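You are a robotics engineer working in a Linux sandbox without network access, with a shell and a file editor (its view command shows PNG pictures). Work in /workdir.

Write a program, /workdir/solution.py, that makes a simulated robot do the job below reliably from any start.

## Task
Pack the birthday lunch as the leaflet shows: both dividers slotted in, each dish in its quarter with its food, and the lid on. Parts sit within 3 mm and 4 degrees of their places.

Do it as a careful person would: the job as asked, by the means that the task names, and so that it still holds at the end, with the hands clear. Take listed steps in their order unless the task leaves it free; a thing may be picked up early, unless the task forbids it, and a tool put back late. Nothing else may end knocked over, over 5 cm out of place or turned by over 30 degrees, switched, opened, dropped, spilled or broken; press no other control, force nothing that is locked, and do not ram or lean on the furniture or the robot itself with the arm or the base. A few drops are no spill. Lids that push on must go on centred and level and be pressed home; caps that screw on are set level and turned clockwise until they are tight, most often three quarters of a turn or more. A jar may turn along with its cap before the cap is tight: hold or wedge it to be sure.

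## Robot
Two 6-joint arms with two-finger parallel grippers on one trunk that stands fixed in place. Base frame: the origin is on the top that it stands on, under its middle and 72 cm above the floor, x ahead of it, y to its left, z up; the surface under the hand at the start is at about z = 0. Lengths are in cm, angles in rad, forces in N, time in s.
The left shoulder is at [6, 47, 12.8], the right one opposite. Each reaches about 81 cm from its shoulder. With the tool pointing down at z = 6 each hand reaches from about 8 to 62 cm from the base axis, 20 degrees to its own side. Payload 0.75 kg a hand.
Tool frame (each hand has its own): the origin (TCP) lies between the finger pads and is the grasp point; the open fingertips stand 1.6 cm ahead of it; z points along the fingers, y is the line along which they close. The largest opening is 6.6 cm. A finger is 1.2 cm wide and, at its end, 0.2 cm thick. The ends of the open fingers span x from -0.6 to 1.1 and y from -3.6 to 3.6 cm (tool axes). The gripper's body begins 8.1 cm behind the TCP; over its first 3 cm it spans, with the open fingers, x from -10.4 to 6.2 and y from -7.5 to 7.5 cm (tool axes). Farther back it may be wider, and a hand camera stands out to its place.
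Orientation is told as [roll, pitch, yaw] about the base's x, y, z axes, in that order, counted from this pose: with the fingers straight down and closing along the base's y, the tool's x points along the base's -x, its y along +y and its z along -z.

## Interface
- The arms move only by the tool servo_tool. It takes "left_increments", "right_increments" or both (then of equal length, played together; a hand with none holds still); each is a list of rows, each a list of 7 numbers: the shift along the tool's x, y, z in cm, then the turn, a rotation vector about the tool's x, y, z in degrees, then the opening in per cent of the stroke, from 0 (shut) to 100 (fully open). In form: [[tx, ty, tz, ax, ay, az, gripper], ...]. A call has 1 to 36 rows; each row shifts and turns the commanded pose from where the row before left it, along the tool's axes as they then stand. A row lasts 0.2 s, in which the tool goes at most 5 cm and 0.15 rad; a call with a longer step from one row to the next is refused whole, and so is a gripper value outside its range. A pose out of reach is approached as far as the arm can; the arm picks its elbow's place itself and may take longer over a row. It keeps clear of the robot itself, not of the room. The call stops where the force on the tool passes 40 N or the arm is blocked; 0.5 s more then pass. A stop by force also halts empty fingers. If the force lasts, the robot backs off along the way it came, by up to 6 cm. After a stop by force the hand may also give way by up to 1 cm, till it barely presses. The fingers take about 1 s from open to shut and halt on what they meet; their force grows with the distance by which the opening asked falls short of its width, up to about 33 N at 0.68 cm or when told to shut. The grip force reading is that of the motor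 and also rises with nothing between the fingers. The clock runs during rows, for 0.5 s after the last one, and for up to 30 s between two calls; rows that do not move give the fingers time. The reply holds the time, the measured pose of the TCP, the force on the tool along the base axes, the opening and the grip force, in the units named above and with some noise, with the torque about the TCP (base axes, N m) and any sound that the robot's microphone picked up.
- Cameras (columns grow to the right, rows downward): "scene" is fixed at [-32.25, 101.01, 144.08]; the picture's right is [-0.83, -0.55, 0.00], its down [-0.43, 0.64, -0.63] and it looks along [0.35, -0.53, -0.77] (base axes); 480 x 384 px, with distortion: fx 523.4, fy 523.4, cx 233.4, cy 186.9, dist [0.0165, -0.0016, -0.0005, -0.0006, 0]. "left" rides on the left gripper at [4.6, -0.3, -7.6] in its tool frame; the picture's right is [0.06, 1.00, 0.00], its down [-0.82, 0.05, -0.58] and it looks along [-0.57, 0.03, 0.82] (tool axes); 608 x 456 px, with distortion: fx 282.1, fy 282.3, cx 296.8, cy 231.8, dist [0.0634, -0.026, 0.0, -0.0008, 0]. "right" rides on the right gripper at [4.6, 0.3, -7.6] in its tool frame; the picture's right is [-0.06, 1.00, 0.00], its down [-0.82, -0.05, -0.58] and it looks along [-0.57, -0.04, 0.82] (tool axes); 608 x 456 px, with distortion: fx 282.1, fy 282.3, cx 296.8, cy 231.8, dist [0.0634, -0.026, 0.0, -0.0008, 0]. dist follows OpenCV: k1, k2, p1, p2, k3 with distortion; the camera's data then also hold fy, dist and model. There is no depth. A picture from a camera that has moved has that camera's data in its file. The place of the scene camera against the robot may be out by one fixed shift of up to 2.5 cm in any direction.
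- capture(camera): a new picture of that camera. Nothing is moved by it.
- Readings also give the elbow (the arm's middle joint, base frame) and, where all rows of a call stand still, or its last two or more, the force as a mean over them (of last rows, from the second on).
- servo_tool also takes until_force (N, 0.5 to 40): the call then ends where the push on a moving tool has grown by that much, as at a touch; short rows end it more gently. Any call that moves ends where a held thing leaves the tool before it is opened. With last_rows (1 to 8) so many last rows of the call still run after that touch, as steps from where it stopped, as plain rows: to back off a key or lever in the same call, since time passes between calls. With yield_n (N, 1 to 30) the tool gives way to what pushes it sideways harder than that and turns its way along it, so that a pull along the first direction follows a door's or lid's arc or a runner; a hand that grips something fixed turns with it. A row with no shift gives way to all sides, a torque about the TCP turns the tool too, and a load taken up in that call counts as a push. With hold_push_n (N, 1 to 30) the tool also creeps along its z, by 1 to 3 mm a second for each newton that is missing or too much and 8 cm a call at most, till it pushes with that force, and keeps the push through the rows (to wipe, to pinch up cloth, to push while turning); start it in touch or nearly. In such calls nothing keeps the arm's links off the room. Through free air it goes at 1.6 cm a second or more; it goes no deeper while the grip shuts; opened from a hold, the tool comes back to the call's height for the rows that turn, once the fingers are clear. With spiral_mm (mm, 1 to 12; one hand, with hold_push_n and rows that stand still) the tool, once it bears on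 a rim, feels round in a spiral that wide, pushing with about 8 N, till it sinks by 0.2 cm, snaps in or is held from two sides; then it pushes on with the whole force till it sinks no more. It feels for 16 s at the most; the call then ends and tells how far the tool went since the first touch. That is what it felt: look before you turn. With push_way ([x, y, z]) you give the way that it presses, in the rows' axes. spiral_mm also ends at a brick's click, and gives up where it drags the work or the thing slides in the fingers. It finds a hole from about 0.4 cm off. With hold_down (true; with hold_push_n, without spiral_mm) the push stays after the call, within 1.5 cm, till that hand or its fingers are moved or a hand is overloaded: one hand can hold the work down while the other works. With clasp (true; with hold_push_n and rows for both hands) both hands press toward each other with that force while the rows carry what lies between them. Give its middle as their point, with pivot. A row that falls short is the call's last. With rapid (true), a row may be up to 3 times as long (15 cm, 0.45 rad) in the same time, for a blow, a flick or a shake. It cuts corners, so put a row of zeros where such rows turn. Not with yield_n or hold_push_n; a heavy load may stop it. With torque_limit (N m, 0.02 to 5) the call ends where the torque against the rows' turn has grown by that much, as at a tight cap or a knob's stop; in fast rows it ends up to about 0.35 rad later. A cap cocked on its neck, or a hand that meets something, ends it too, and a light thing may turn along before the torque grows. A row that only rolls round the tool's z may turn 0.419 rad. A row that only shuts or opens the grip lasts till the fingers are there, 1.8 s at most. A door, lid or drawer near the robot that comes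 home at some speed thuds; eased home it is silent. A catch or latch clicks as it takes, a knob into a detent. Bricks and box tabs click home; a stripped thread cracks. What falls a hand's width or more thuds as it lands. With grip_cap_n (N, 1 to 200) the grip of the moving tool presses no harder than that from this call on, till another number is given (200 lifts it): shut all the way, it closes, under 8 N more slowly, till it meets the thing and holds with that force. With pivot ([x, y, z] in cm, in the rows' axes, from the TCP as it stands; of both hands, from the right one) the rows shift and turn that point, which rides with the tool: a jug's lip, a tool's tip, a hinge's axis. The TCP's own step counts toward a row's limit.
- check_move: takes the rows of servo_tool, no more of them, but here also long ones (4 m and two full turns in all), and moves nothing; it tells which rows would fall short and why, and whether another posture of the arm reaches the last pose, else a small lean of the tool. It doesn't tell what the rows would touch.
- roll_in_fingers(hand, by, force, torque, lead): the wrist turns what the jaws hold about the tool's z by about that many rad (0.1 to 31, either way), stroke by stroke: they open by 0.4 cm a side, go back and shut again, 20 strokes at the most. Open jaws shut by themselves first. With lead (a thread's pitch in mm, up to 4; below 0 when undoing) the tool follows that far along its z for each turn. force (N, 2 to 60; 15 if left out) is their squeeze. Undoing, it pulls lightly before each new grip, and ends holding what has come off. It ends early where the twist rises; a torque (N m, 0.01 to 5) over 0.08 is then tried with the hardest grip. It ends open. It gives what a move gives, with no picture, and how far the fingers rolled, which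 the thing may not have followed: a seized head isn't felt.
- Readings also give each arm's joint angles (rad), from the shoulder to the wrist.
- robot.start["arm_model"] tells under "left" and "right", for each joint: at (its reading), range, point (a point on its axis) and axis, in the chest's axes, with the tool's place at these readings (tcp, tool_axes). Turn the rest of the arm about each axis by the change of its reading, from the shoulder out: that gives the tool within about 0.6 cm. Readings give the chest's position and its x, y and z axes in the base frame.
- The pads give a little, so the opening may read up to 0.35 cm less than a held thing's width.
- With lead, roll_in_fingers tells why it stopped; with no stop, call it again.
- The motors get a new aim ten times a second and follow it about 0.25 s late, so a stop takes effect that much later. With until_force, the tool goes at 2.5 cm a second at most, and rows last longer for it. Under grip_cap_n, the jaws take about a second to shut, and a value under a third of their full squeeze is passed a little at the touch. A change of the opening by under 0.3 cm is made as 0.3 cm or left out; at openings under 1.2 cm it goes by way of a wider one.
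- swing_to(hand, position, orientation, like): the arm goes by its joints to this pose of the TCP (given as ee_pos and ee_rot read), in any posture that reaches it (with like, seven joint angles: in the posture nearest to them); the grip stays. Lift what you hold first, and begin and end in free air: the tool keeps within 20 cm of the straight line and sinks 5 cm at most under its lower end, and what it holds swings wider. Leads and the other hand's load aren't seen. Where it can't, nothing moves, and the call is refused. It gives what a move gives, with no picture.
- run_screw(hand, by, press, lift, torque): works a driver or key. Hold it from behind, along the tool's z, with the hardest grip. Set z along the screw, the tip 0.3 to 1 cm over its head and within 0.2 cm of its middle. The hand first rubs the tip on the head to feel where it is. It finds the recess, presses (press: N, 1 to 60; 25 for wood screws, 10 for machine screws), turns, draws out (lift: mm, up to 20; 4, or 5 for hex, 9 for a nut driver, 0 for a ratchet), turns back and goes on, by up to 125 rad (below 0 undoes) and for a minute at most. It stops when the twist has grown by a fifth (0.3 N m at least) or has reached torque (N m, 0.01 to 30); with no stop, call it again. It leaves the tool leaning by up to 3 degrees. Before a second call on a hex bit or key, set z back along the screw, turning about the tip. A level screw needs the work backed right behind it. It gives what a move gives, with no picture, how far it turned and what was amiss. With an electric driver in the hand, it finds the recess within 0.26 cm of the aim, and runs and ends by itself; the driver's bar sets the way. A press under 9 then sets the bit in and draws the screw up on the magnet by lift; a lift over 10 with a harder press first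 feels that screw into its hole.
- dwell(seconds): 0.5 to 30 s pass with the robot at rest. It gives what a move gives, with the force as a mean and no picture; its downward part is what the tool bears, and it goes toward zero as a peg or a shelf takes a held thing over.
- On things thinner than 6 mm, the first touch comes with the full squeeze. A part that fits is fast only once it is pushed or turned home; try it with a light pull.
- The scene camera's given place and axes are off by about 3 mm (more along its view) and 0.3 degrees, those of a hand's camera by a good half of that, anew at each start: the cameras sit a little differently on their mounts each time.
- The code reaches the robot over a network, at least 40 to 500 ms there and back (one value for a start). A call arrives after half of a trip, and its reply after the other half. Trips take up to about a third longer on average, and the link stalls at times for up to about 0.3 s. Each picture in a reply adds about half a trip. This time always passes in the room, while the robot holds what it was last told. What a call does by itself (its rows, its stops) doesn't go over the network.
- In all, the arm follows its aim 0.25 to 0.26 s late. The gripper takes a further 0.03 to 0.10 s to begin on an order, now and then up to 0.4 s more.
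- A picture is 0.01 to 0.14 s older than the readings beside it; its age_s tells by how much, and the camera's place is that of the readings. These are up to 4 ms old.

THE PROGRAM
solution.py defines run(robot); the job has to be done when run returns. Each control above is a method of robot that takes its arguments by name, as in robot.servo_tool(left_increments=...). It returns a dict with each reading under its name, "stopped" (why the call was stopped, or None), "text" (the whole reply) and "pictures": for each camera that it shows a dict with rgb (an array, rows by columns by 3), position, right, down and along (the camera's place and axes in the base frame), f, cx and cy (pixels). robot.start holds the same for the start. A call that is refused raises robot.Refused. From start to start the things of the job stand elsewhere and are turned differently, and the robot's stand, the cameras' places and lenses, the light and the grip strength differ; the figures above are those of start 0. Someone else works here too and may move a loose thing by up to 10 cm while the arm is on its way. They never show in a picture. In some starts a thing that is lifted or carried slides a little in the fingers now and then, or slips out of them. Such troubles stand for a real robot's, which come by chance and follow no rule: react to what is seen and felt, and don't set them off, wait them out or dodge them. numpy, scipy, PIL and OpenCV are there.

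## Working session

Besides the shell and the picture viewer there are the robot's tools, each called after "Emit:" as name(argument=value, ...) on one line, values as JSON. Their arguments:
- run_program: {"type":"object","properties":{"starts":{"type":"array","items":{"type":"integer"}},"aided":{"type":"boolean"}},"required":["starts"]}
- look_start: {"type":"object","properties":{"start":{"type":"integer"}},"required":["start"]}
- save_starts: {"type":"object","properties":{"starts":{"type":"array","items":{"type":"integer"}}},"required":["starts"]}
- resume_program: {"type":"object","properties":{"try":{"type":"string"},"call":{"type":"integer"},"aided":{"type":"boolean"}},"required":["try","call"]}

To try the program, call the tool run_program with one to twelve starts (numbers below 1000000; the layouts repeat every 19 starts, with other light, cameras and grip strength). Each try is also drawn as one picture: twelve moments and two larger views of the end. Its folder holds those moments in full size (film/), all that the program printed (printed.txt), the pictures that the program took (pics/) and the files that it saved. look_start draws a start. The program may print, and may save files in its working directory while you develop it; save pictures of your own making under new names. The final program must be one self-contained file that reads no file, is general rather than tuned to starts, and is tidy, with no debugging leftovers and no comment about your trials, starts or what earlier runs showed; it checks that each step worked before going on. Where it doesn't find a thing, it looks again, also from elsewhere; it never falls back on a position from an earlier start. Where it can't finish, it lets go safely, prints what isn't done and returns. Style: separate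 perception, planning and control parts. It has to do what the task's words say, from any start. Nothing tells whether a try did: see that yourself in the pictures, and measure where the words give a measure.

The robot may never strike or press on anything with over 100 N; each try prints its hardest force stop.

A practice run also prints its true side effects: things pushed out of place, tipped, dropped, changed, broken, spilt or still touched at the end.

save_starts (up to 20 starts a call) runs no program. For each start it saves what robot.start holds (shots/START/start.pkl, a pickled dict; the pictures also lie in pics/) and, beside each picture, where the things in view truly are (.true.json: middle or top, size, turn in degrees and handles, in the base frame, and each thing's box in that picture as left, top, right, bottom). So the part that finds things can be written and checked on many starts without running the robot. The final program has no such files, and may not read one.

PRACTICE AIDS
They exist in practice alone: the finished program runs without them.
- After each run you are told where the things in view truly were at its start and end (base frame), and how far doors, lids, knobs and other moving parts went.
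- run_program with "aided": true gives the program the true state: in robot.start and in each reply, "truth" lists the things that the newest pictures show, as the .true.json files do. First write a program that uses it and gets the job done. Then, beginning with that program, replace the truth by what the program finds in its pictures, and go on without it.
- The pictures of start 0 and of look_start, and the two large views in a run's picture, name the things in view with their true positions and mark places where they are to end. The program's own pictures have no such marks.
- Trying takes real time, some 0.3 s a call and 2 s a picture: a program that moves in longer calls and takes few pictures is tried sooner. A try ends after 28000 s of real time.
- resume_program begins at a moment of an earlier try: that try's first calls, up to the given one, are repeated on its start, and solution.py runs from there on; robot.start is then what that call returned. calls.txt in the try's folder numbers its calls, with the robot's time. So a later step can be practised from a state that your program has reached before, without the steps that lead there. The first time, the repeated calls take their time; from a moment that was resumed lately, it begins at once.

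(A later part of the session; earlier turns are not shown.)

```bash
cd /workdir && cat src/e_fit.py src/e_world.py
```

```text
def silhouette(view, place, pieces, spacing=3.0):
    """Points on the outline of some convex pieces, spacing px apart, with their pixels and normals."""
    def flat(points):
        return (points[:, :2] - view.eye[:2]) / np.maximum(view.eye[2] - points[:, 2:], 0.1)

    loops, found = [], []
    for piece in pieces:
        points = apply(place, piece)
        order = cv2.convexHull(flat(points).astype(np.float32), returnPoints=False)[:, 0]
        loops.append(points[np.r_[order, order[0]]])
    for loop in loops:
        marks = np.r_[0, np.cumsum(length(np.diff(flat(loop), axis=0)))]
        count = int(np.clip(marks[-1] * view.focal[0] / spacing, 8, 500))
        along = np.interp((np.arange(count) + 0.5) / count * marks[-1], marks, np.arange(len(marks)))
        index = np.minimum(along.astype(int), len(loop) - 2)
        tangents = np.diff(loop, axis=0)[index]
        points = loop[index] + (along - index)[:, None] * tangents
        free = np.ones(count, bool)
        for other in (flat(other) for other in loops if other is not loop):
            inward = unit(np.diff(other, axis=0))[:, ::-1] * (-1, 1)
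            free &= (flat(points) @ inward.T - (other[:-1] * inward).sum(1)).min(1) < 1e-3
        found.append(np.hstack([points, unit(tangents), points - loop[:-1].mean(0)])[free])
    points, tangents, outward = np.hsplit(np.vstack(found), 3)
    return points, *image_normals(view, points, tangents, outward)


def patch_edges(view, place, patch, reach, blocked):
    """Searches for a patch's outline. For each of its points in view: the point, its normal, how
    far off the edge was found, how far that is trusted, and the paint just inside and outside.
    Last, for all its points, whether they are in view."""
    points, pixels, normals = silhouette(view, place, patch.pieces)
    seen = view.sees(pixels + 3 * normals) & view.sees(pixels - 3 * normals)
    if blocked and seen.any():
        seen[seen] = ~blocked(points[seen], view.eye)
    points, pixels, normals = points[seen], pixels[seen], normals[seen]
    offsets, lines = search_lines(pixels, normals, reach)
    strength = length(slope(view.sample(view.rgb, lines)))
    paint = view.sample(view.paint(patch.paints), lines)
    inside, outside = (uniform_filter1d(paint, 5, axis=1, mode="nearest")[:, np.clip(
        np.arange(len(offsets)) + shift, 0, len(offsets) - 1)] for shift in (-5, 5))
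    contrast = np.maximum(inside - outside, 0) + (0.12 if reach < 4 else 0)
    merit = contrast * np.sqrt(strength) * (strength > 2.5) / (1 + (offsets / (reach + 1)) ** 2)
    offset, merit = best_peaks(offsets, strength, merit, view.sees(lines))
    middle = len(offsets) // 2
    return points, normals, offset, np.clip(merit - 0.15, 0, 1), inside[:, middle], outside[:, middle], seen


@dataclass
class Sighting:
    place: np.ndarray
    score: float      # 0 to 1: how well edges and paints bear the place out
    seen: float       # the share of the outline that was in view


def evenly(normals):
    """Weights by which each side of an outline counts about the same, be it long or short."""
    facing = (normals @ normals.T > 0.87).sum(1)
    return 16 / (facing + 6)


# Further unknowns of a fit: how far two pictures disagree (x, y), and how much blur widens an outline (px).
NUISANCES = (0.04, 0.04, 0.4)


def fit(kind, views, guess, spread, reaches=(8, 5, 3, 2, 2), blocked=None, frame=None):
    """The pose near a guess that fits the pictures best. The spread tells how far the guess may be
    off: three shifts and three turns in a frame, by default the base's axes at the thing's middle."""
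    frame = pose(apply(guess, kind.middle)) if frame is None else frame
    axes = block_diag(frame[:3, :3], frame[:3, :3], np.eye(3))
    prior = axes @ np.diag(np.r_[spread, NUISANCES] ** -2) @ axes.T
    in_frame, state = inverse(frame) @ guess, np.zeros(9)
    sides = 2 * np.arange(len(views)) - len(views) + 1
    for reach in reaches:
        moved, found = nudged(frame, state[:6]), []
        for (view, side), patch in itertools.product(zip(views, sides), kind.patches):
            place = shifted(moved @ in_frame, side * np.r_[state[6:8], 0])
            if (patch.paints or reach < 4) and patch.shows_at(kind.slope_to(place, view.eye)):
                points, normals, *edges = patch_edges(view, place, patch, reach, blocked)
                rows = edge_jacobian(view, points, normals, moved[:3, 3])
                rows = np.c_[rows, side * rows[:, :2], np.ones(len(rows))]
                found.append((rows, evenly(normals), np.full(len(rows), bool(patch.paints)), *edges))
        jacobian, weights, painted, offset, trust, inside, outside, seen = map(np.concatenate, zip(*found))
        if np.count_nonzero(trust) < 12:
            return Sighting(guess, 0.0, seen.mean())
        change, offset, noise = np.zeros(9), offset - state[8], max(1.2, reach / 2.5)
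        for scale in np.geomspace(reach + 1, max(reach / 3, 1.2), 5):
            weighted = jacobian.T * trust * weights * robust(offset - jacobian @ change, scale) / noise ** 2
            change = np.linalg.solve(weighted @ jacobian + prior, weighted @ offset - prior @ state)
        state += change
    edges = np.average((trust > 0) * robust(offset - jacobian @ change, 2.0), weights=weights)
    paints = (inside - 0.5 * outside) @ (weights * painted) / max(weights @ painted, 1e-9)
    return Sighting(nudged(frame, state[:6]) @ in_frame, edges * np.sqrt(max(paints, 0)), seen.mean())


FAINT_MARKS = 0.8


def facing_by_marks(kind, views, place):
    """Of a pose and the same turned end for end or upside down, the one that the lines on the top
    bear out best. A top that faces the eye and shows no lines counts against a pose."""
    shades = [view.rgb[..., 1:].mean(2) for view in views]
    ridges = [kind.mark_shade * (cv2.GaussianBlur(shade, (0, 0), 0.8) - cv2.GaussianBlur(shade, (0, 0), 2.5))
              for shade in shades]

    def evidence(option):
        total = 0.0
        for view, ridge in zip(views, ridges):
            if kind.slope_to(option, view.eye) > 0.2:
                nearby = [view.project(apply(option, kind.marks + (x, y, 0)))
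                          for x, y in itertools.product((-0.06, 0, 0.06), repeat=2)]
                total += max(np.mean((np.clip(view.sample(ridge, pixels), 0, 8) - FAINT_MARKS) * view.sees(pixels))
                             for pixels in nearby)
        return total

    yaw = kind.solids[0].yaw
    axes = (0 * UP, UP, heading(yaw), heading(yaw + np.pi / 2))
    return max((kind.half_turned(place, axis) for axis in axes), key=evidence)


def facing_by_topping(kind, views, place):
    """Of a pose and the same with top and foot swapped, the one at which the topping shows."""
    def evidence(option):
        points = apply(option, np.vstack(kind.topping.pieces))
        return sum(np.sum(view.paint(kind.topping.paints) * view.hull_mask(points)) for view in views)

    swapped = kind.half_turned(place, heading(0))
    return swapped if evidence(swapped) > evidence(place) + 5 else place


CELL = 0.35


def spot(kind, view, level, count=3):
    """Likely upright poses of a kind of thing on the given level, by its paints: (score, pose)."""
    xs = np.arange(2.0, 58.0, CELL)
    ys = view.eye[1] + np.arange(-42.0, 42.0, CELL)
    grid = np.stack([*np.meshgrid(xs, ys), np.zeros((len(ys), len(xs)))], -1)
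    yaws = np.arange(0, kind.period - 1e-6, 9 * DEG if kind.solids[0].half[0] > 6 else 18 * DEG) if kind.period else [0]
    patches = [patch for patch in kind.patches if patch.paints and patch.shows_at(1)]
    scores = np.zeros((len(yaws), len(ys), len(xs)), np.float32)
    for patch in patches:
        heights = np.vstack(patch.pieces)[:, 2]
        points = grid + (level + 0.75 * heights.max() + 0.25 * heights.min()) * UP
        pixels = view.project(points)
        evidence = ((view.sample(view.paint(patch.paints), pixels) - 0.35) * view.sees(pixels)).astype(np.float32)
        for k, yaw in enumerate(yaws):
            scores[k] += cv2.filter2D(evidence, -1, stencil(patch, yaw), borderType=cv2.BORDER_CONSTANT) / len(patches)
    best, found = scores.max(0), []
    for _ in range(count):
        row, column = np.unravel_index(best.argmax(), best.shape)
        place = flat_pose(xs[column], ys[row], level, yaws[scores[:, row, column].argmax()])
        found.append((float(best[row, column]), place))
        best[length(grid[..., :2] - place[:2, 3]) < 2.4] = -1
    return found


def stencil(patch, yaw):
    """Weights that add up the evidence on a patch's plan, less that on a band round it."""
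    half = int(length(np.vstack(patch.pieces)[:, :2]).max() / CELL) + 5
    plan = np.zeros((2 * half + 1, 2 * half + 1), np.uint8)
    for piece in patch.pieces:
        cells = apply(flat_pose(0, 0, 0, yaw), piece)[:, :2] / CELL + half
        cv2.fillConvexPoly(plan, cv2.convexHull(np.round(16 * cells).astype(np.int32)), 1, shift=4)
    distance = cv2.distanceTransform(1 - plan, cv2.DIST_L2, 3)
    band = (distance > 1) & (distance < 4.5)
    return (plan / plan.sum() - band / band.sum()).astype(np.float32)


LYING_LEVEL = 0.6
BARE_STRIP = 15.8   # up to this far ahead, the table is the robot's own
FOUND = 0.5
SURE = 0.78
RESTINGS = [turn((np.pi / 2, 0, 0)), turn((0, np.pi / 2, 0)), turn((np.pi, 0, 0))]


def levelled(kind, place):
    """The pose without its tilt, with the thing's middle kept."""
    return pose(apply(place, kind.middle), turn(yaw_of(place) * UP)) @ pose(-kind.middle)


def other_attitudes(kind, upright):
    """Poses of a thing that leans or lies on another face, about where an upright one would be."""
    middle = apply(upright, kind.middle)
    for angle in np.arange(0, 360, 45) * DEG:
        yield pose(middle + 0.3 * UP, turn(24 * DEG * heading(angle)) @ upright[:3, :3]) @ pose(-kind.middle)
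    for resting, angle in itertools.product(RESTINGS, np.arange(0, 360, 30) * DEG):
        rise = np.ptp(kind.box @ resting[2]) / 2 - kind.middle[2]
        yield pose(middle + rise * UP, turn(angle * UP) @ upright[:3, :3] @ resting) @ pose(-kind.middle)


class World:
    """Where the case and the things are, as far as the pictures have shown."""

    def __init__(self, calibration):
        self.calibration, self.things, self.case_known = calibration, leaflet_steps(), False
        self.stands = {}
        self.fixtures = [(Solid((4.5, 4.5), 70, 4.5), pose()), (Solid((6, 6), 6, 6), pose())]
        for arm in calibration.kinematics.values():
            self.fixtures.append((Solid((10.5, 10.5), 22, 10.5), pose(arm.shoulder * (1, 1, 0))))

    # ---- what is known

    @property
    def case(self):
        return self.calibration.case

    def place(self, thing):
        return thing.place if thing.packed is None else self.case @ thing.packed

    def in_case(self, point, margin=0.0):
        return bool(np.all(np.abs(apply(inverse(self.case), point)[:2]) - margin < CASE_INNER))

    def note(self, thing, place, trust):
        thing.place, thing.trust, thing.packed = place, trust, None
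        if place is not None:
            thing.last = place
            thing.packed = inverse(self.case) @ place if self.in_case(apply(place, thing.kind.middle)) else None
            if thing.origin is None and thing.kind.seat != "plug":
                self.note_stand(thing)

    def note_stand(self, thing):
        """Takes the table round a thing to be covered by the stand or the board that it came on."""
        half = (13, 3.5) if thing.kind.seat == "slot" else (7, 7) if thing.kind.is_food else (12, 12)
        self.stands[thing] = Solid(half, 9, half[1]), flat_pose(*thing.place[:2, 3], -1, yaw_of(thing.place))

    def is_bare(self, points):
        """Whether the table itself lies under all these points."""
        outside = points[points[:, 0] > BARE_STRIP]
        return all(np.all(solid.distance(apply(inverse(place), outside)) > 0) for solid, place in self.stands.values())

    def goal(self, thing, share=0.5):
        """A thing's goal in the case's frame. Food goes a share of the way with a dish that is off."""
        if thing.dish is None or thing.dish.packed is None:
            return thing.goal
        return shifted(thing.goal, (thing.dish.packed - thing.dish.goal)[:3, 3] * (share, share, 0))

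    def goals(self, thing):
        """The goal in each of the turns that look the same. A dish with food in it keeps its turn."""
        if thing.packed is not None and any(food.dish is thing and food.packed is not None for food in self.things):
            off = wrap(yaw_of(thing.packed), thing.kind.repeat) if thing.kind.repeat else 0.0
            return [thing.goal @ flat_pose(0, 0, 0, yaw_of(thing.packed) - off)]
        return [self.goal(thing) @ flat_pose(0, 0, 0, yaw) for yaw in thing.kind.like_turns]

    def miss(self, thing):
        """How far a thing is from its goal: sideways, in height, in its turn and in its tilt.
        Food has to be right both in the case and in its dish."""
        if thing.packed is None:
            return np.full(4, np.inf)
        off = inverse(thing.goal) @ thing.packed
        aside = max(length((thing.packed - goal)[:2, 3]) for goal in (thing.goal, self.goal(thing, 1.0)))
        turned = abs(wrap(yaw_of(off), thing.kind.repeat)) if thing.kind.repeat else 0.0
        return np.array([aside, abs(off[2, 3]), turned, tilt_of(off)])

    def clearance(self, points, without=None):
        """How far each point is from all that is known, up to 3 cm."""
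        solids = self.fixtures + [(solid, self.case) for solid in CASE.solids if self.case_known]
        solids += [(solid, self.place(thing)) for thing in self.things for solid in thing.kind.solids
                   if thing is not without and thing.place is not None]
        flat = points.reshape(-1, 3)
        gaps, low, high = np.full(len(flat), 3.0), flat.min(0) - 3, flat.max(0) + 3
        for solid, place in solids:
            box = apply(place, solid.box)
            if np.all(box.max(0) > low) and np.all(box.min(0) < high):
                near = np.flatnonzero(flat[:, 2] < box[:, 2].max() + 3)
                gaps[near] = np.minimum(gaps[near], solid.distance(apply(inverse(place), flat[near])))
        return gaps.reshape(points.shape[:-1])

    def screen(self, thing):
        """A test for which points the other things hide from an eye."""
        def blocked(points, eye):
            rays = points[:, None] + unit(eye - points)[:, None] * np.arange(0.5, 7, 0.33)[:, None]
            return self.clearance(rays, thing).min(1) < 0.04
        return blocked

    # ---- the case

    def case_guesses(self, view):
        """Places of the case that a picture suggests, turned as the leaflet's reader sees it."""
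        for _, guess in spot(CASE, view, 0.0, 2):
            sighting = fit(CASE, [view], guess, (2, 2, 0.6, 0.05, 0.05, 0.2), (20, 12, 7, 4, 3))
            yaw = wrap(yaw_of(sighting.place) + np.pi / 2, np.pi) - np.pi / 2
            yield Sighting(flat_pose(*sighting.place[:2, 3], 0, yaw), sighting.score, sighting.seen)

    def find_case(self, views):
        """Takes the likeliest place of the case from some pictures. The leaflet leans behind it."""
        best = max((guess for view in views for guess in self.case_guesses(view)), key=lambda s: s.score * s.seen)
        self.calibration.loosen_case(3.0, 0.15, best.place)
        if not self.case_known:
            foot = pose((best.place[0, 3] + 18, best.place[1, 3] + 1, 0), turn((0, 28 * DEG, 0)))
            self.fixtures.append((Solid((10, 24), 32), foot @ pose((10, 0, 0))))
        self.case_known = True

    def register(self, view):
        """Ties the hand that took a picture to the case's rim in it. Tells whether that worked."""
        return self.calibration.register(view, (guess.place for guess in self.case_guesses(view)))

    # ---- the things

    def taken(self, thing, place):
        """The other thing that is known to be at this place, if there is one."""
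        middle = apply(place, thing.kind.middle)
        for other in self.things:
            if other is not thing and other.place is not None and other.kind.is_food == thing.kind.is_food:
                same = other.kind is thing.kind or other.packed is None
                if same and other.kind.solids[0].filled.distance(apply(inverse(self.place(other)), middle)) < 0.6:
                    return other
        return None

    def take_in(self, view, without=None):
        """Notes the loose things that a picture shows, and doubts those that it should show."""
        spread, reaches = (1, 1, 0.3, 0.03, 0.03, 0.3), (7, 4, 3, 2)
        loose = [thing for thing in self.things if thing.packed is None and thing is not without]
        for thing in loose:
            if thing.place is not None and view.sees(view.project(apply(thing.place, thing.kind.middle[None])))[0]:
                sighting = fit(thing.kind, [view], thing.place, spread, (12, *reaches), self.screen(thing))
                if sighting.seen > 0.7 and sighting.score > FOUND:
                    self.note(thing, sighting.place, sighting.score)
                elif sighting.seen > 0.7:
                    thing.trust *= 0.7
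        for kind in dict.fromkeys(thing.kind for thing in loose):
            for likeness, guess in spot(kind, view, LYING_LEVEL):
                if likeness > 0.25 and not self.in_case(guess[:3, 3], 1.5):
                    sighting = fit(kind, [view], guess, spread, reaches)
                    weakest = min((thing for thing in loose if thing.kind is kind), key=lambda t: t.trust)
                    self.offer(weakest, sighting.place, sighting.score * min(1, sighting.seen / 0.8))

    def offer(self, thing, place, trust):
        """Notes a thing at a place, unless it or another thing there is known better."""
        other = self.taken(thing, place)
        if self.in_case(place[:3, 3], 1.5):
            return
        if trust > max(FOUND, thing.trust + 0.05) and (other is None or other.kind is not thing.kind):
            if other is None or trust > other.trust + 0.05:
                self.claim(thing, place, trust)

    def claim(self, thing, place, trust):
        other = self.taken(thing, place)
        if other is not None and other.packed is None:
            self.note(other, None, 0.0)
        self.note(thing, place, trust)

    def locate(self, thing, views):
        """The best sighting of a thing in some pictures, however it lies."""
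        kind, expected, blocked = thing.kind, self.place(thing), self.screen(thing)

        def merit(sighting):
            middle = apply(sighting.place, kind.middle)
            other = self.taken(thing, sighting.place)
            if other is not None and other.packed is not None or any(length(middle - p) < 2 for p in thing.not_at):
                return 0.0
            if self.in_case(middle, 1.5) and (kind.seat == "slot" or not thing.carries):
                return 0.0
            moved = expected is None or length(middle - apply(expected, kind.middle)) > 2
            sunk = max(-0.3 - apply(sighting.place, kind.surface)[:, 2].min(), 0)
            doubts = 0.04 * moved + 0.03 * tilt_of(sighting.place) + 0.4 * sunk + (0.35 * other.trust if other else 0)
            return sighting.score * min(1, sighting.seen / 0.5) - doubts

        def close_fit(seed):
            spread = (1, 1, 0.5, 0.15, 0.15, 0.3)
            return fit(self.looks(kind, seed), views, seed, spread, (14, 9, 6, 4, 3, 2, 2), blocked)

        spots = [place for likeness, place in spot(kind, views[0], LYING_LEVEL) if likeness > 0.12]
        known = (thing.last, thing.origin) if expected is None else (expected,)
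        seeds = spots + [place for place in known if place is not None]
        best = max(map(close_fit, seeds), key=merit, default=Sighting(pose(), 0.0, 0.0))
        if merit(best) < SURE:
            rough = [fit(kind, views[:1], seed, (1, 1, 0.3, 0.15, 0.15, 0.3), (10, 6, 4, 3))
                     for place in spots[:2] for seed in other_attitudes(kind, place)]
            best = max([best] + [close_fit(s.place) for s in sorted(rough, key=merit)[-4:]], key=merit)
        if merit(best) < FOUND - 0.05:
            return None
        if tilt_of(best.place) < 16 * DEG:
            best = self.at_rest(thing, views, best)
        if kind.marks is not None:
            best.place = facing_by_marks(kind, views, best.place)
        if kind.topping and abs(best.place[2, 2]) < 0.7:
            best.place = facing_by_topping(kind, views, best.place)
        return best

    def levels_under(self, thing, place):
        """The levels on which a thing that is seen at a place may stand, each with the doubt about it."""
        if self.in_case(place[:3, 3]):
            floors = [other.goal[2, 3] for other in self.things if thing.kind.is_food and other.dish
                      and other.dish.packed is not None and self.lies_over(place, other.dish)]
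            return [(max(floors, default=CASE_FLOOR), 0.0)]
        likeliest = 0 if self.is_bare(place[None, :3, 3]) else BOARD_HEIGHT
        habit = 0.05 if thing.kind.is_food else 0.22
        return [(level, 0.2 * abs(level - place[2, 3]) + habit * abs(level - likeliest)) for level in (0, BOARD_HEIGHT)]

    def lies_over(self, place, dish):
        x, y, _ = apply(inverse(self.place(dish)), place[:3, 3])
        return dish.kind.solids[0].filled.distance(np.array([x, y, 1.0])) < 0

    def at_rest(self, thing, views, sighting):
        """A sighting made upright and set on one of the known levels, if the pictures allow that."""
        upright = levelled(thing.kind, sighting.place)
        ray = views[0].eye - apply(upright, thing.kind.middle)

        def on_level(level, doubt):
            seed = shifted(upright, ray * (level - upright[2, 3]) / ray[2])
            return fit(self.looks(thing.kind, seed), views, seed, (0.5, 0.5, doubt, 0.003, 0.003, 0.1),
                       (10, 6, 3, 2, 2), self.screen(thing))

        resting = max(((on_level(level, 0.02), doubt) for level, doubt in self.levels_under(thing, upright)),
                      key=lambda option: option[0].score - option[1])[0]
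        if resting.score > 0.8 * sighting.score and abs(resting.place[2, 3] - upright[2, 3]) < 1.2:
            return resting
        return on_level(upright[2, 3], 0.3) if tilt_of(sighting.place) < 6 * DEG else sighting

    def locate_seated(self, thing, views):
        """The sighting of a divider that stands in the case or of the lid that lies on it."""
        place = self.place(thing)
        spread, along = (1, 1, 0.8, 0.06, 0.06, 0.06), 0.0
        if thing.kind.seat == "slot":   # the case's walls centre it along its length
            spread, along = (0.02, 0.8, 0.8, 0.003, 0.06, 0.06), apply(inverse(place), self.case[:3, 3])[0]
        seeds = [place @ pose((along, aside, 0)) for aside in (0, 0.9, -0.9)]
        best = max((fit(self.looks(thing.kind, place), views, seed, spread, (9, 6, 4, 3, 2, 2), frame=place)
                    for seed in seeds), key=lambda sighting: sighting.score)
        return best if best.score > FOUND - 0.1 else None

    def looks(self, kind, place):
        return kind.in_case if kind.in_case and self.in_case(place[:3, 3]) else kind

    def confirm(self, thing, view, doubt):
        """Finds a thing anew near its place, just before it is taken. A divider's ends are out of sight then."""
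        place = self.place(thing)
        spread = (0.01 if thing.kind.seat == "slot" else doubt, doubt, 0.03, 0.005, 0.005, doubt / 8)
        sighting = fit(self.looks(thing.kind, place), [view], place, spread, (14, 8, 5, 3, 2, 2), self.screen(thing),
                       levelled(thing.kind, place) @ pose(thing.kind.middle))
        if sighting.score < 0.5 * thing.trust:
            raise Trouble(f"the {thing.name} is no longer where it was")
        self.note(thing, sighting.place, thing.trust)
        return sighting


def far_end_miss(kind, view, held):
    """By how many pixels the top of a divider, held by its faces, ends beyond where it should. It may be
    as red as what lies behind it, or white with glare, so it is traced by its two long edges."""
    half, stations = kind.solids[0].half, -np.sign(held[0, 0]) / np.linspace(1 / 4, 1 / 40, 200)
    edges = [view.project(apply(view.tool @ held, [(x, side * half[1], kind.height) for x in stations]))
             for side in (1, -1)]
    steps = length(np.gradient(edges[0], axis=0)) * view.sees(edges[0], np.zeros_like(view.hidden))
    across, along = (length(gaussian_filter(view.rgb, (1.2, 0.8, 0), order)) for order in ((0, 1, 0), (1, 0, 0)))
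    lines = cv2.dilate(np.clip(cv2.blur(across - 1.3 * along, (1, 5)) / 9, 0, 1), np.ones((1, 3)))
    shifts = np.multiply.outer(np.arange(-7, 7.1, 0.5), [(1, 0)])
    both = np.minimum(*(view.sample(lines, edge + shifts) for edge in edges))
    end = np.cumsum((both - 0.5) * steps, axis=1).max(0).argmax()
    return steps[:end].sum() - steps[np.abs(stations) < half[0]].sum()


def seen_in_hand(kind, view, held):
    """A held thing's pose in the tool frame, from a picture and the pose that it is thought to
    have, and whether it has slid from there. A divider shows edge on, and the lid merges with the
    case: of these the picture tells no more than whether they have slid."""
    def attempt(seed, spread):
        return fit(kind, [view], view.tool @ seed, spread, (18, 10, 6, 4, 3, 2, 2), frame=view.tool @ pose(PAD))

    along = 0.03 if kind.seat == "slot" else 0.16
    aside, roll, spin = (0.06, 0.1, 0.03) if kind.hangs_by_wall else (0.04, 0.004, 0.012)
    firm = attempt(held, (along, aside, 0.05, roll, 0.006, spin))
    slid = max((attempt(pose(PAD + drop * UP, turn((0, swing * DEG, 0))) @ pose(-PAD) @ held,
                        (2 * along, aside, 0.4, roll, 0.05, spin))
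                for drop in (0.3, 1.0, 1.7) for swing in (0, 6, -6)), key=lambda sighting: sighting.score)
    gone = length(apply(slid.place, kind.box) - apply(firm.place, kind.box)).max()
    plainly = slid.score > max(firm.score + 0.25, FOUND) or slid.score > max(firm.score + 0.04, 0.85)
    if plainly and gone > (0.1 if kind.seat == "plain" else 0.5):
        return inverse(view.tool) @ slid.place, True
    if kind.seat == "slot" and abs(held[1, 1]) > 0.9 and firm.score < 0.65:
        return held, abs(far_end_miss(kind, view, held)) > 45
    return (inverse(view.tool) @ firm.place if kind.seat == "plain" and firm.score > 0.4 else held), False
```

```bash
cd /workdir && cat src/c_view.py src/d_calib.py
```

```text
# =====================================================================================
# Perception
# =====================================================================================

# One finger in the tool frame, with the jaws shut: its two convex pieces, and three
# straight edges by which the camera's mount is measured.
FINGERTIP = 1.6
PAD = np.array([0.33, 0, 1.15])
FINGER_PIECES = (
    np.array([[.85, 0, 1.65], [-.2, 0, 1.6], [.85, .32, 1.65], [2.1, .5, -4.1], [2.05, 2.6, -4.1],
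              [-2.7, .7, -5.5], [-2.7, 2.8, -5.5]]),
    np.array([[2.1, .5, -4.1], [2.1, 2.75, -4.1], [2.7, .55, -4.7], [2.7, 2.75, -4.7], [2.9, .6, -5.4],
              [2.9, 2.8, -5.4], [2.1, .7, -6.2], [2.1, 2.8, -6.2], [-2.7, .7, -5.5], [-2.7, 2.8, -5.5]]))
FINGER_EDGES = (((-.359, .066, 1.0), (-1.771, .449, -3.0), 30),
                ((.946, .548, 1.0), (1.658, 1.905, -2.4), 30),
                ((.2, .004, 1.601), (.7, .02, 1.64), 6))


def on_finger(points, side, width):
    return (np.asarray(points) + (0, width / 2, 0)) * (1, side, 1)


class View:
    """A hand camera's picture, with the arm's joints, tool pose and opening when it was taken."""

    def __init__(self, picture, hand, q, tool, mount, width):
        self.rgb = np.asarray(picture["rgb"], np.float32)
        self.focal = np.array([picture["f"], picture.get("fy", picture["f"])])
        self.centre = np.array([picture["cx"], picture["cy"]])
        self.dist = np.asarray(picture.get("dist", np.zeros(5)), float)
        self.hand, self.q, self.tool, self.width, self.painted = hand, q, tool, width, {}
        self.remount(mount)

    def remount(self, mount):
        """Sets the camera's pose in the tool frame."""
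        self.mount = mount
        self.hidden = self.finger_mask()

    @property
    def camera(self):
        return self.tool @ self.mount

    @property
    def eye(self):
        return self.camera[:3, 3]

    def lens(self, points):
        """Pixels of points that are given in the camera's frame."""
        xy = points[..., :2] / np.maximum(points[..., 2:], 0.05)
        x, y = xy[..., 0], xy[..., 1]
        k1, k2, p1, p2, k3 = self.dist
        r2 = np.minimum(x * x + y * y, 2.2)
        gain = 1 + r2 * (k1 + r2 * (k2 + r2 * k3))
        bent = np.stack([x * gain + 2 * p1 * x * y + p2 * (r2 + 2 * x * x),
                         y * gain + p1 * (r2 + 2 * y * y) + 2 * p2 * x * y], -1)
        return bent * self.focal + self.centre

    def project(self, points):
        return self.lens(apply(inverse(self.camera), points))

    def on_level(self, pixels, z):
        """Where the rays through the pixels meet the level z."""
        matrix = np.array([[self.focal[0], 0, self.centre[0]], [0, self.focal[1], self.centre[1]], [0, 0, 1]])
        xy = cv2.undistortPoints(np.asarray(pixels, float).reshape(-1, 1, 2), matrix, self.dist)[:, 0]
        rays = np.c_[xy, np.ones(len(xy))] @ self.camera[:3, :3].T
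        return self.eye + rays * ((z - self.eye[2]) / np.minimum(rays[:, 2], -0.02))[:, None]

    def hide(self, points):
        """Leaves the hull of some points out of what is looked at."""
        self.hidden = self.hidden | cv2.dilate(self.hull_mask(points), np.ones((9, 9), np.uint8))

    def hull_mask(self, points):
        """The pixels that the convex hull of some points covers."""
        mask = np.zeros(self.rgb.shape[:2], np.uint8)
        pixels = np.clip(self.project(points), -2e4, 2e4)
        cv2.fillConvexPoly(mask, cv2.convexHull(np.round(pixels).astype(np.int32)), 1)
        return mask

    def finger_mask(self):
        mask = np.zeros(self.rgb.shape[:2], np.uint8)
        for side, piece in itertools.product((1, -1), FINGER_PIECES):
            mask |= self.hull_mask(apply(self.tool, on_finger(piece, side, self.width)))
        return cv2.dilate(mask, np.ones((5, 5), np.uint8))

    def sample(self, image, pixels):
        if image.ndim == 3:
            return np.stack([self.sample(image[..., k], pixels) for k in range(3)], -1)
        return map_coordinates(image, [pixels[..., 1], pixels[..., 0]], order=1, mode="nearest")

    def paint(self, names):
        """For each pixel, how far (0 to 1) it shows one of these paints."""
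        if names == LIT and names not in self.painted:
            shade = cv2.GaussianBlur(np.log(self.rgb[..., :2] + 12).sum(2), (0, 0), 0.7)
            self.painted[LIT] = np.clip(4 * cv2.morphologyEx(shade, cv2.MORPH_TOPHAT, np.ones((15, 15))), 0, 1)
        if names not in self.painted:
            hsv = cv2.cvtColor(cv2.GaussianBlur(self.rgb, (0, 0), 0.6) / 255, cv2.COLOR_RGB2HSV)
            hsv[..., 0] = (hsv[..., 0] + 70) % 360 - 70
            hsv[..., 2] /= np.percentile(hsv[..., 2][self.hidden == 0], 85)
            out = np.zeros(self.hidden.shape, np.float32)
            for name in names:
                *ranges, softness = PAINTS[name]
                low, high = np.array(ranges, np.float32).T
                margin = np.minimum(hsv - low, high - hsv) / np.float32([7, softness, 0.16])
                out += np.clip(margin + 0.5, 0, 1).prod(2)
            self.painted[names] = np.minimum(out, 1)
        return self.painted[names]

    def sees(self, pixels, hidden=None):
        hidden = self.hidden if hidden is None else hidden
        return map_coordinates(hidden, [pixels[..., 1], pixels[..., 0]], order=0, cval=1) == 0


STEP_PX = 0.5


def search_lines(pixels, normals, reach):
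    """Offsets along the normals, and the pixels that lie at them."""
    offsets = np.arange(-reach - 3, reach + 3.01, STEP_PX)
    return offsets, pixels[:, None] + offsets[None, :, None] * normals[:, None]


def slope(profiles):
    return gaussian_filter1d(profiles, 1.6, order=1, axis=1, mode="nearest") / STEP_PX


def best_peaks(offsets, strength, merit, seen):
    """On each line, the place and the merit of the best peak of strength."""
    peak = np.zeros(strength.shape, bool)
    peak[:, 4:-4] = ((strength[:, 1:-1] >= strength[:, :-2]) & (strength[:, 1:-1] > strength[:, 2:]))[:, 3:-3]
    merit = np.where(peak & (maximum_filter1d((~seen).astype(np.uint8), 7, axis=1) == 0), merit, 0)
    rows, k = np.arange(len(merit)), np.clip(merit.argmax(1), 1, len(offsets) - 2)
    a, b, c = strength[rows, k - 1], strength[rows, k], strength[rows, k + 1]
    fine = np.clip(0.5 * (a - c) / np.minimum(a - 2 * b + c, -1e-9), -1, 1)
    return offsets[k] + STEP_PX * fine, merit[rows, k]


def image_normals(view, points, tangents, outward):
    """Pixels of edge points, and the picture's unit normals there that point outward."""
    pixels = view.project(points)
    along = view.project(points + 0.01 * tangents) - pixels
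    normals = unit(np.c_[along[:, 1], -along[:, 0]])
    side = ((view.project(points + 0.01 * outward) - pixels) * normals).sum(1)
    return pixels, normals * np.where(side < 0, -1, 1)[:, None]


def edge_jacobian(view, points, normals, origin):
    """Shift of edge points along their normals (px) for a step of the body about origin."""
    pixels = view.project(points)
    by_shift = np.stack([((view.project(points + 1e-3 * axis) - pixels) * normals).sum(1) / 1e-3
                         for axis in np.eye(3)], 1)
    return np.hstack([by_shift, np.cross(points - origin, by_shift)])


def robust(residuals, scale):
    return 1 / (1 + (residuals / scale) ** 2) ** 2


def measure_mount(views):
    """The camera's true pose in the tool frame, from the fingers' edges in some pictures."""
    given, step = views[0].mount, np.zeros(6)
    prior = np.diag([1 / 0.25 ** 2] * 3 + [1 / 0.002 ** 2] * 3)
    ends = [(np.linspace(a, b, n), np.tile(np.subtract(b, a), (n, 1))) for a, b, n in FINGER_EDGES]
    points, tangents = (np.vstack(part) for part in zip(*ends))
    for reach in (24, 14, 8, 4, 3, 3):
        found = []
        for view, side in itertools.product(views, (1, -1)):
            view.mount = inverse(nudged(pose(), step)) @ given
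            world = apply(view.tool, on_finger(points, side, view.width))
            outward = world - apply(view.tool, on_finger([.3, .3, -1], side, view.width))
            along = (tangents * (1, side, 1)) @ view.tool[:3, :3].T
            pixels, normals = image_normals(view, world, along, outward)
            offsets, lines = search_lines(pixels, normals, reach)
            profiles = view.sample(view.rgb.mean(2), lines)
            rise = slope(profiles)
            dark_so_far = np.roll(np.maximum.accumulate(profiles, axis=1), 5, axis=1) < 100
            inside = view.sees(lines, np.zeros_like(view.hidden))
            offset, merit = best_peaks(offsets, rise, rise * dark_so_far, inside)
            jacobian = edge_jacobian(view, world, normals, view.tool[:3, 3])
            jacobian = jacobian @ np.kron(np.eye(2), view.tool[:3, :3])
            found.append(np.c_[jacobian, offset][merit > 8])
        found = np.vstack(found)
        jacobian, offset, change = found[:, :6], found[:, 6], np.zeros(6)
        for scale in np.geomspace(reach, max(reach / 6, 0.7), 8):
            weights = robust(offset - jacobian @ change, scale)
            weighted = jacobian.T * weights
            change = np.linalg.solve(weighted @ jacobian + prior, weighted @ offset - prior @ step)
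        step += change
    if weights.sum() < 40:
        raise Trouble("the fingers are not plain in the hand's pictures")
    return inverse(nudged(pose(), step)) @ given


def rim_points():
    """Points on the inner edge of the case's rim, their outward directions, and the axes of those."""
    for axis, side in itertools.product((0, 1), (1, -1)):
        outward, along = side * np.eye(3)[axis], np.eye(3)[1 - axis]
        for offset in np.arange(0.4 - CASE_INNER[1 - axis], CASE_INNER[1 - axis] - 0.39, 0.35):
            yield CASE_INNER[axis] * outward + offset * along + CASE_HEIGHT * UP, outward, axis


RIM_POINTS, RIM_OUTWARD, RIM_AXES = (np.array(column) for column in zip(*rim_points()))


class Calibration:
    """A Kalman filter for the errors of both arms' readings, together with the case's pose.

    An arm's errors are: joint offsets, joint sag under its weight, a shift of its base, a
    step at its tool, and a remainder that holds only near its present posture.
    """

    SPREAD = np.r_[[0.02] * 3, [0.045] * 3, [0.002, 0.005, 0.005, 0.005], [0.1] * 3,
                   [0.12] * 3, [0.003] * 3, [0.04] * 3, [0.0022] * 3]
    SIZE = len(SPREAD)
    CASE = slice(2 * SIZE, 2 * SIZE + 3)

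    def __init__(self, kinematics):
        self.kinematics = kinematics
        self.part = {hand: slice(i * self.SIZE, (i + 1) * self.SIZE) for i, hand in enumerate(kinematics)}
        self.state = np.zeros(2 * self.SIZE + 3)
        self.spread = np.diag(np.r_[self.SPREAD, self.SPREAD, 1, 1, 1] ** 2)

    @property
    def case(self):
        x, y, yaw = self.state[self.CASE]
        return flat_pose(x, y, 0, yaw)

    def tool(self, hand, q):
        """The true pose of a tool whose joints read q."""
        arm, errors = self.kinematics[hand], self.state[self.part[hand]]
        sag = np.r_[0, errors[6:10], 0] * arm.weight_torques(q)
        tool = shifted(arm.forward(q + errors[:6] + sag), errors[10:13])
        return nudged(tool @ nudged(pose(), errors[13:19]), errors[19:25])

    def sensitivity(self, hand, q):
        """The tool's step for a change of the state."""
        arm = self.kinematics[hand]
        joints = arm.jacobian(q + self.state[self.part[hand]][:6])
        own_axes = np.kron(np.eye(2), self.tool(hand, q)[:3, :3])
        out = np.zeros((6, len(self.state)))
        out[:, self.part[hand]] = np.hstack(
            [joints, (joints * arm.weight_torques(q))[:, 1:5], np.eye(6)[:, :3], own_axes, np.eye(6)])
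        return out

    def arm_moved(self, hand, joint_travel):
        local = np.arange(len(self.state))[self.part[hand]][-6:]
        keep = np.ones(len(self.state))
        keep[local] = 0.97 * np.exp(-joint_travel / 0.8)
        self.state *= keep
        self.spread *= np.outer(keep, keep)
        self.spread[local, local] += (1 - keep[local] ** 2) * self.SPREAD[-6:] ** 2

    def loosen_case(self, shift, spin, guess=None):
        """Allows for the case having moved."""
        self.spread[self.CASE, self.CASE] += np.diag([shift, shift, spin]) ** 2
        if guess is not None:
            self.state[self.CASE] = guess[0, 3], guess[1, 3], yaw_of(guess)

    def rim_jacobian(self, view, points, normals):
        """The shift of points of the rim in a picture for a change of the state."""
        out = -edge_jacobian(view, points, normals, view.tool[:3, 3]) @ self.sensitivity(view.hand, view.q)
        out[:, self.CASE] = edge_jacobian(view, points, normals, self.case[:3, 3])[:, [0, 1, 5]]
        return out

    def fit_rim(self, view, directions):
        """Updates the filter from the case's rim in a picture. Tells whether the rim was there,
        and showed sides of at least so many directions."""
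        start, prior = self.state.copy(), np.linalg.inv(self.spread)
        view.tool = self.tool(view.hand, view.q)
        points, normals, _, _, seen = rim_edges(view, self.case, 1)
        if seen.sum() < 20:
            return False
        jacobian = self.rim_jacobian(view, points[seen], normals[seen])
        doubt = np.sqrt(np.median(((jacobian @ self.spread) * jacobian).sum(1)))
        widest = np.clip(3 * doubt, 9, 50)
        for reach in (*np.geomspace(widest, 3, int(1.6 * np.log(widest))), 3):
            points, normals, offset, found, seen = rim_edges(view, self.case, reach)
            jacobian, offset = self.rim_jacobian(view, points[found], normals[found]), offset[found]
            change, noise = np.zeros(len(start)), max(1.2, reach / 4)
            for scale in np.geomspace(reach, max(reach / 5, 0.9), 8):
                weighted = jacobian.T * robust(offset - jacobian @ change, scale) / noise ** 2
                information = weighted @ jacobian + prior
                change = np.linalg.solve(information, weighted @ offset - prior @ (self.state - start))
            self.state += change
            view.tool = self.tool(view.hand, view.q)
        self.spread = np.linalg.inv(information)
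        good = np.bincount(RIM_AXES[found][np.abs(offset - jacobian @ change) < 1.0], minlength=2)
        due = np.bincount(RIM_AXES[seen], minlength=2)
        surprise = (self.state - start) @ prior @ (self.state - start)
        return (good.sum() > 0.5 * due.sum() and np.all(good > 0.3 * due - 4)
                and np.sum(good >= 12) >= directions and surprise < 45)

    def register(self, view, guesses):
        """Fits the rim where the case is thought to be, else near there, else at each of some
        guesses. Tells whether that worked; if not, all stays as it was."""
        state, spread = self.state.copy(), self.spread.copy()
        options = itertools.chain([(1, 0.01, 0.0005), (2, 0.6, 0.04)], ((2, 1.5, 0.1, guess) for guess in guesses))
        for directions, *loosening in options:
            self.loosen_case(*loosening)
            if self.fit_rim(view, directions):
                return True
            self.state, self.spread = state.copy(), spread.copy()
            view.tool = self.tool(view.hand, view.q)
        return False


def rim_edges(view, case, reach):
    """Searches for the inner edge of the case's rim, where red meets black."""
    points, outward = apply(case, RIM_POINTS), RIM_OUTWARD @ case[:3, :3].T
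    pixels, normals = image_normals(view, points, np.cross(UP, outward), outward)
    offsets, lines = search_lines(pixels, normals, reach)
    red, green = view.sample(view.rgb[..., 0], lines), view.sample(view.rgb[..., 1], lines)
    fall = -slope(red - green)
    purity = (red - green) / (red + 25)
    merit = (np.roll(purity, 5, axis=1) - np.roll(purity, -5, axis=1)) * (np.roll(purity, -5, axis=1) < 0.3)
    offset, merit = best_peaks(offsets, fall, merit * np.sqrt(np.maximum(fall, 0)), view.sees(lines))
    seen = view.sees(pixels + 4 * normals) & view.sees(pixels - 4 * normals)
    return points, normals, offset, merit > 0.35, seen
```

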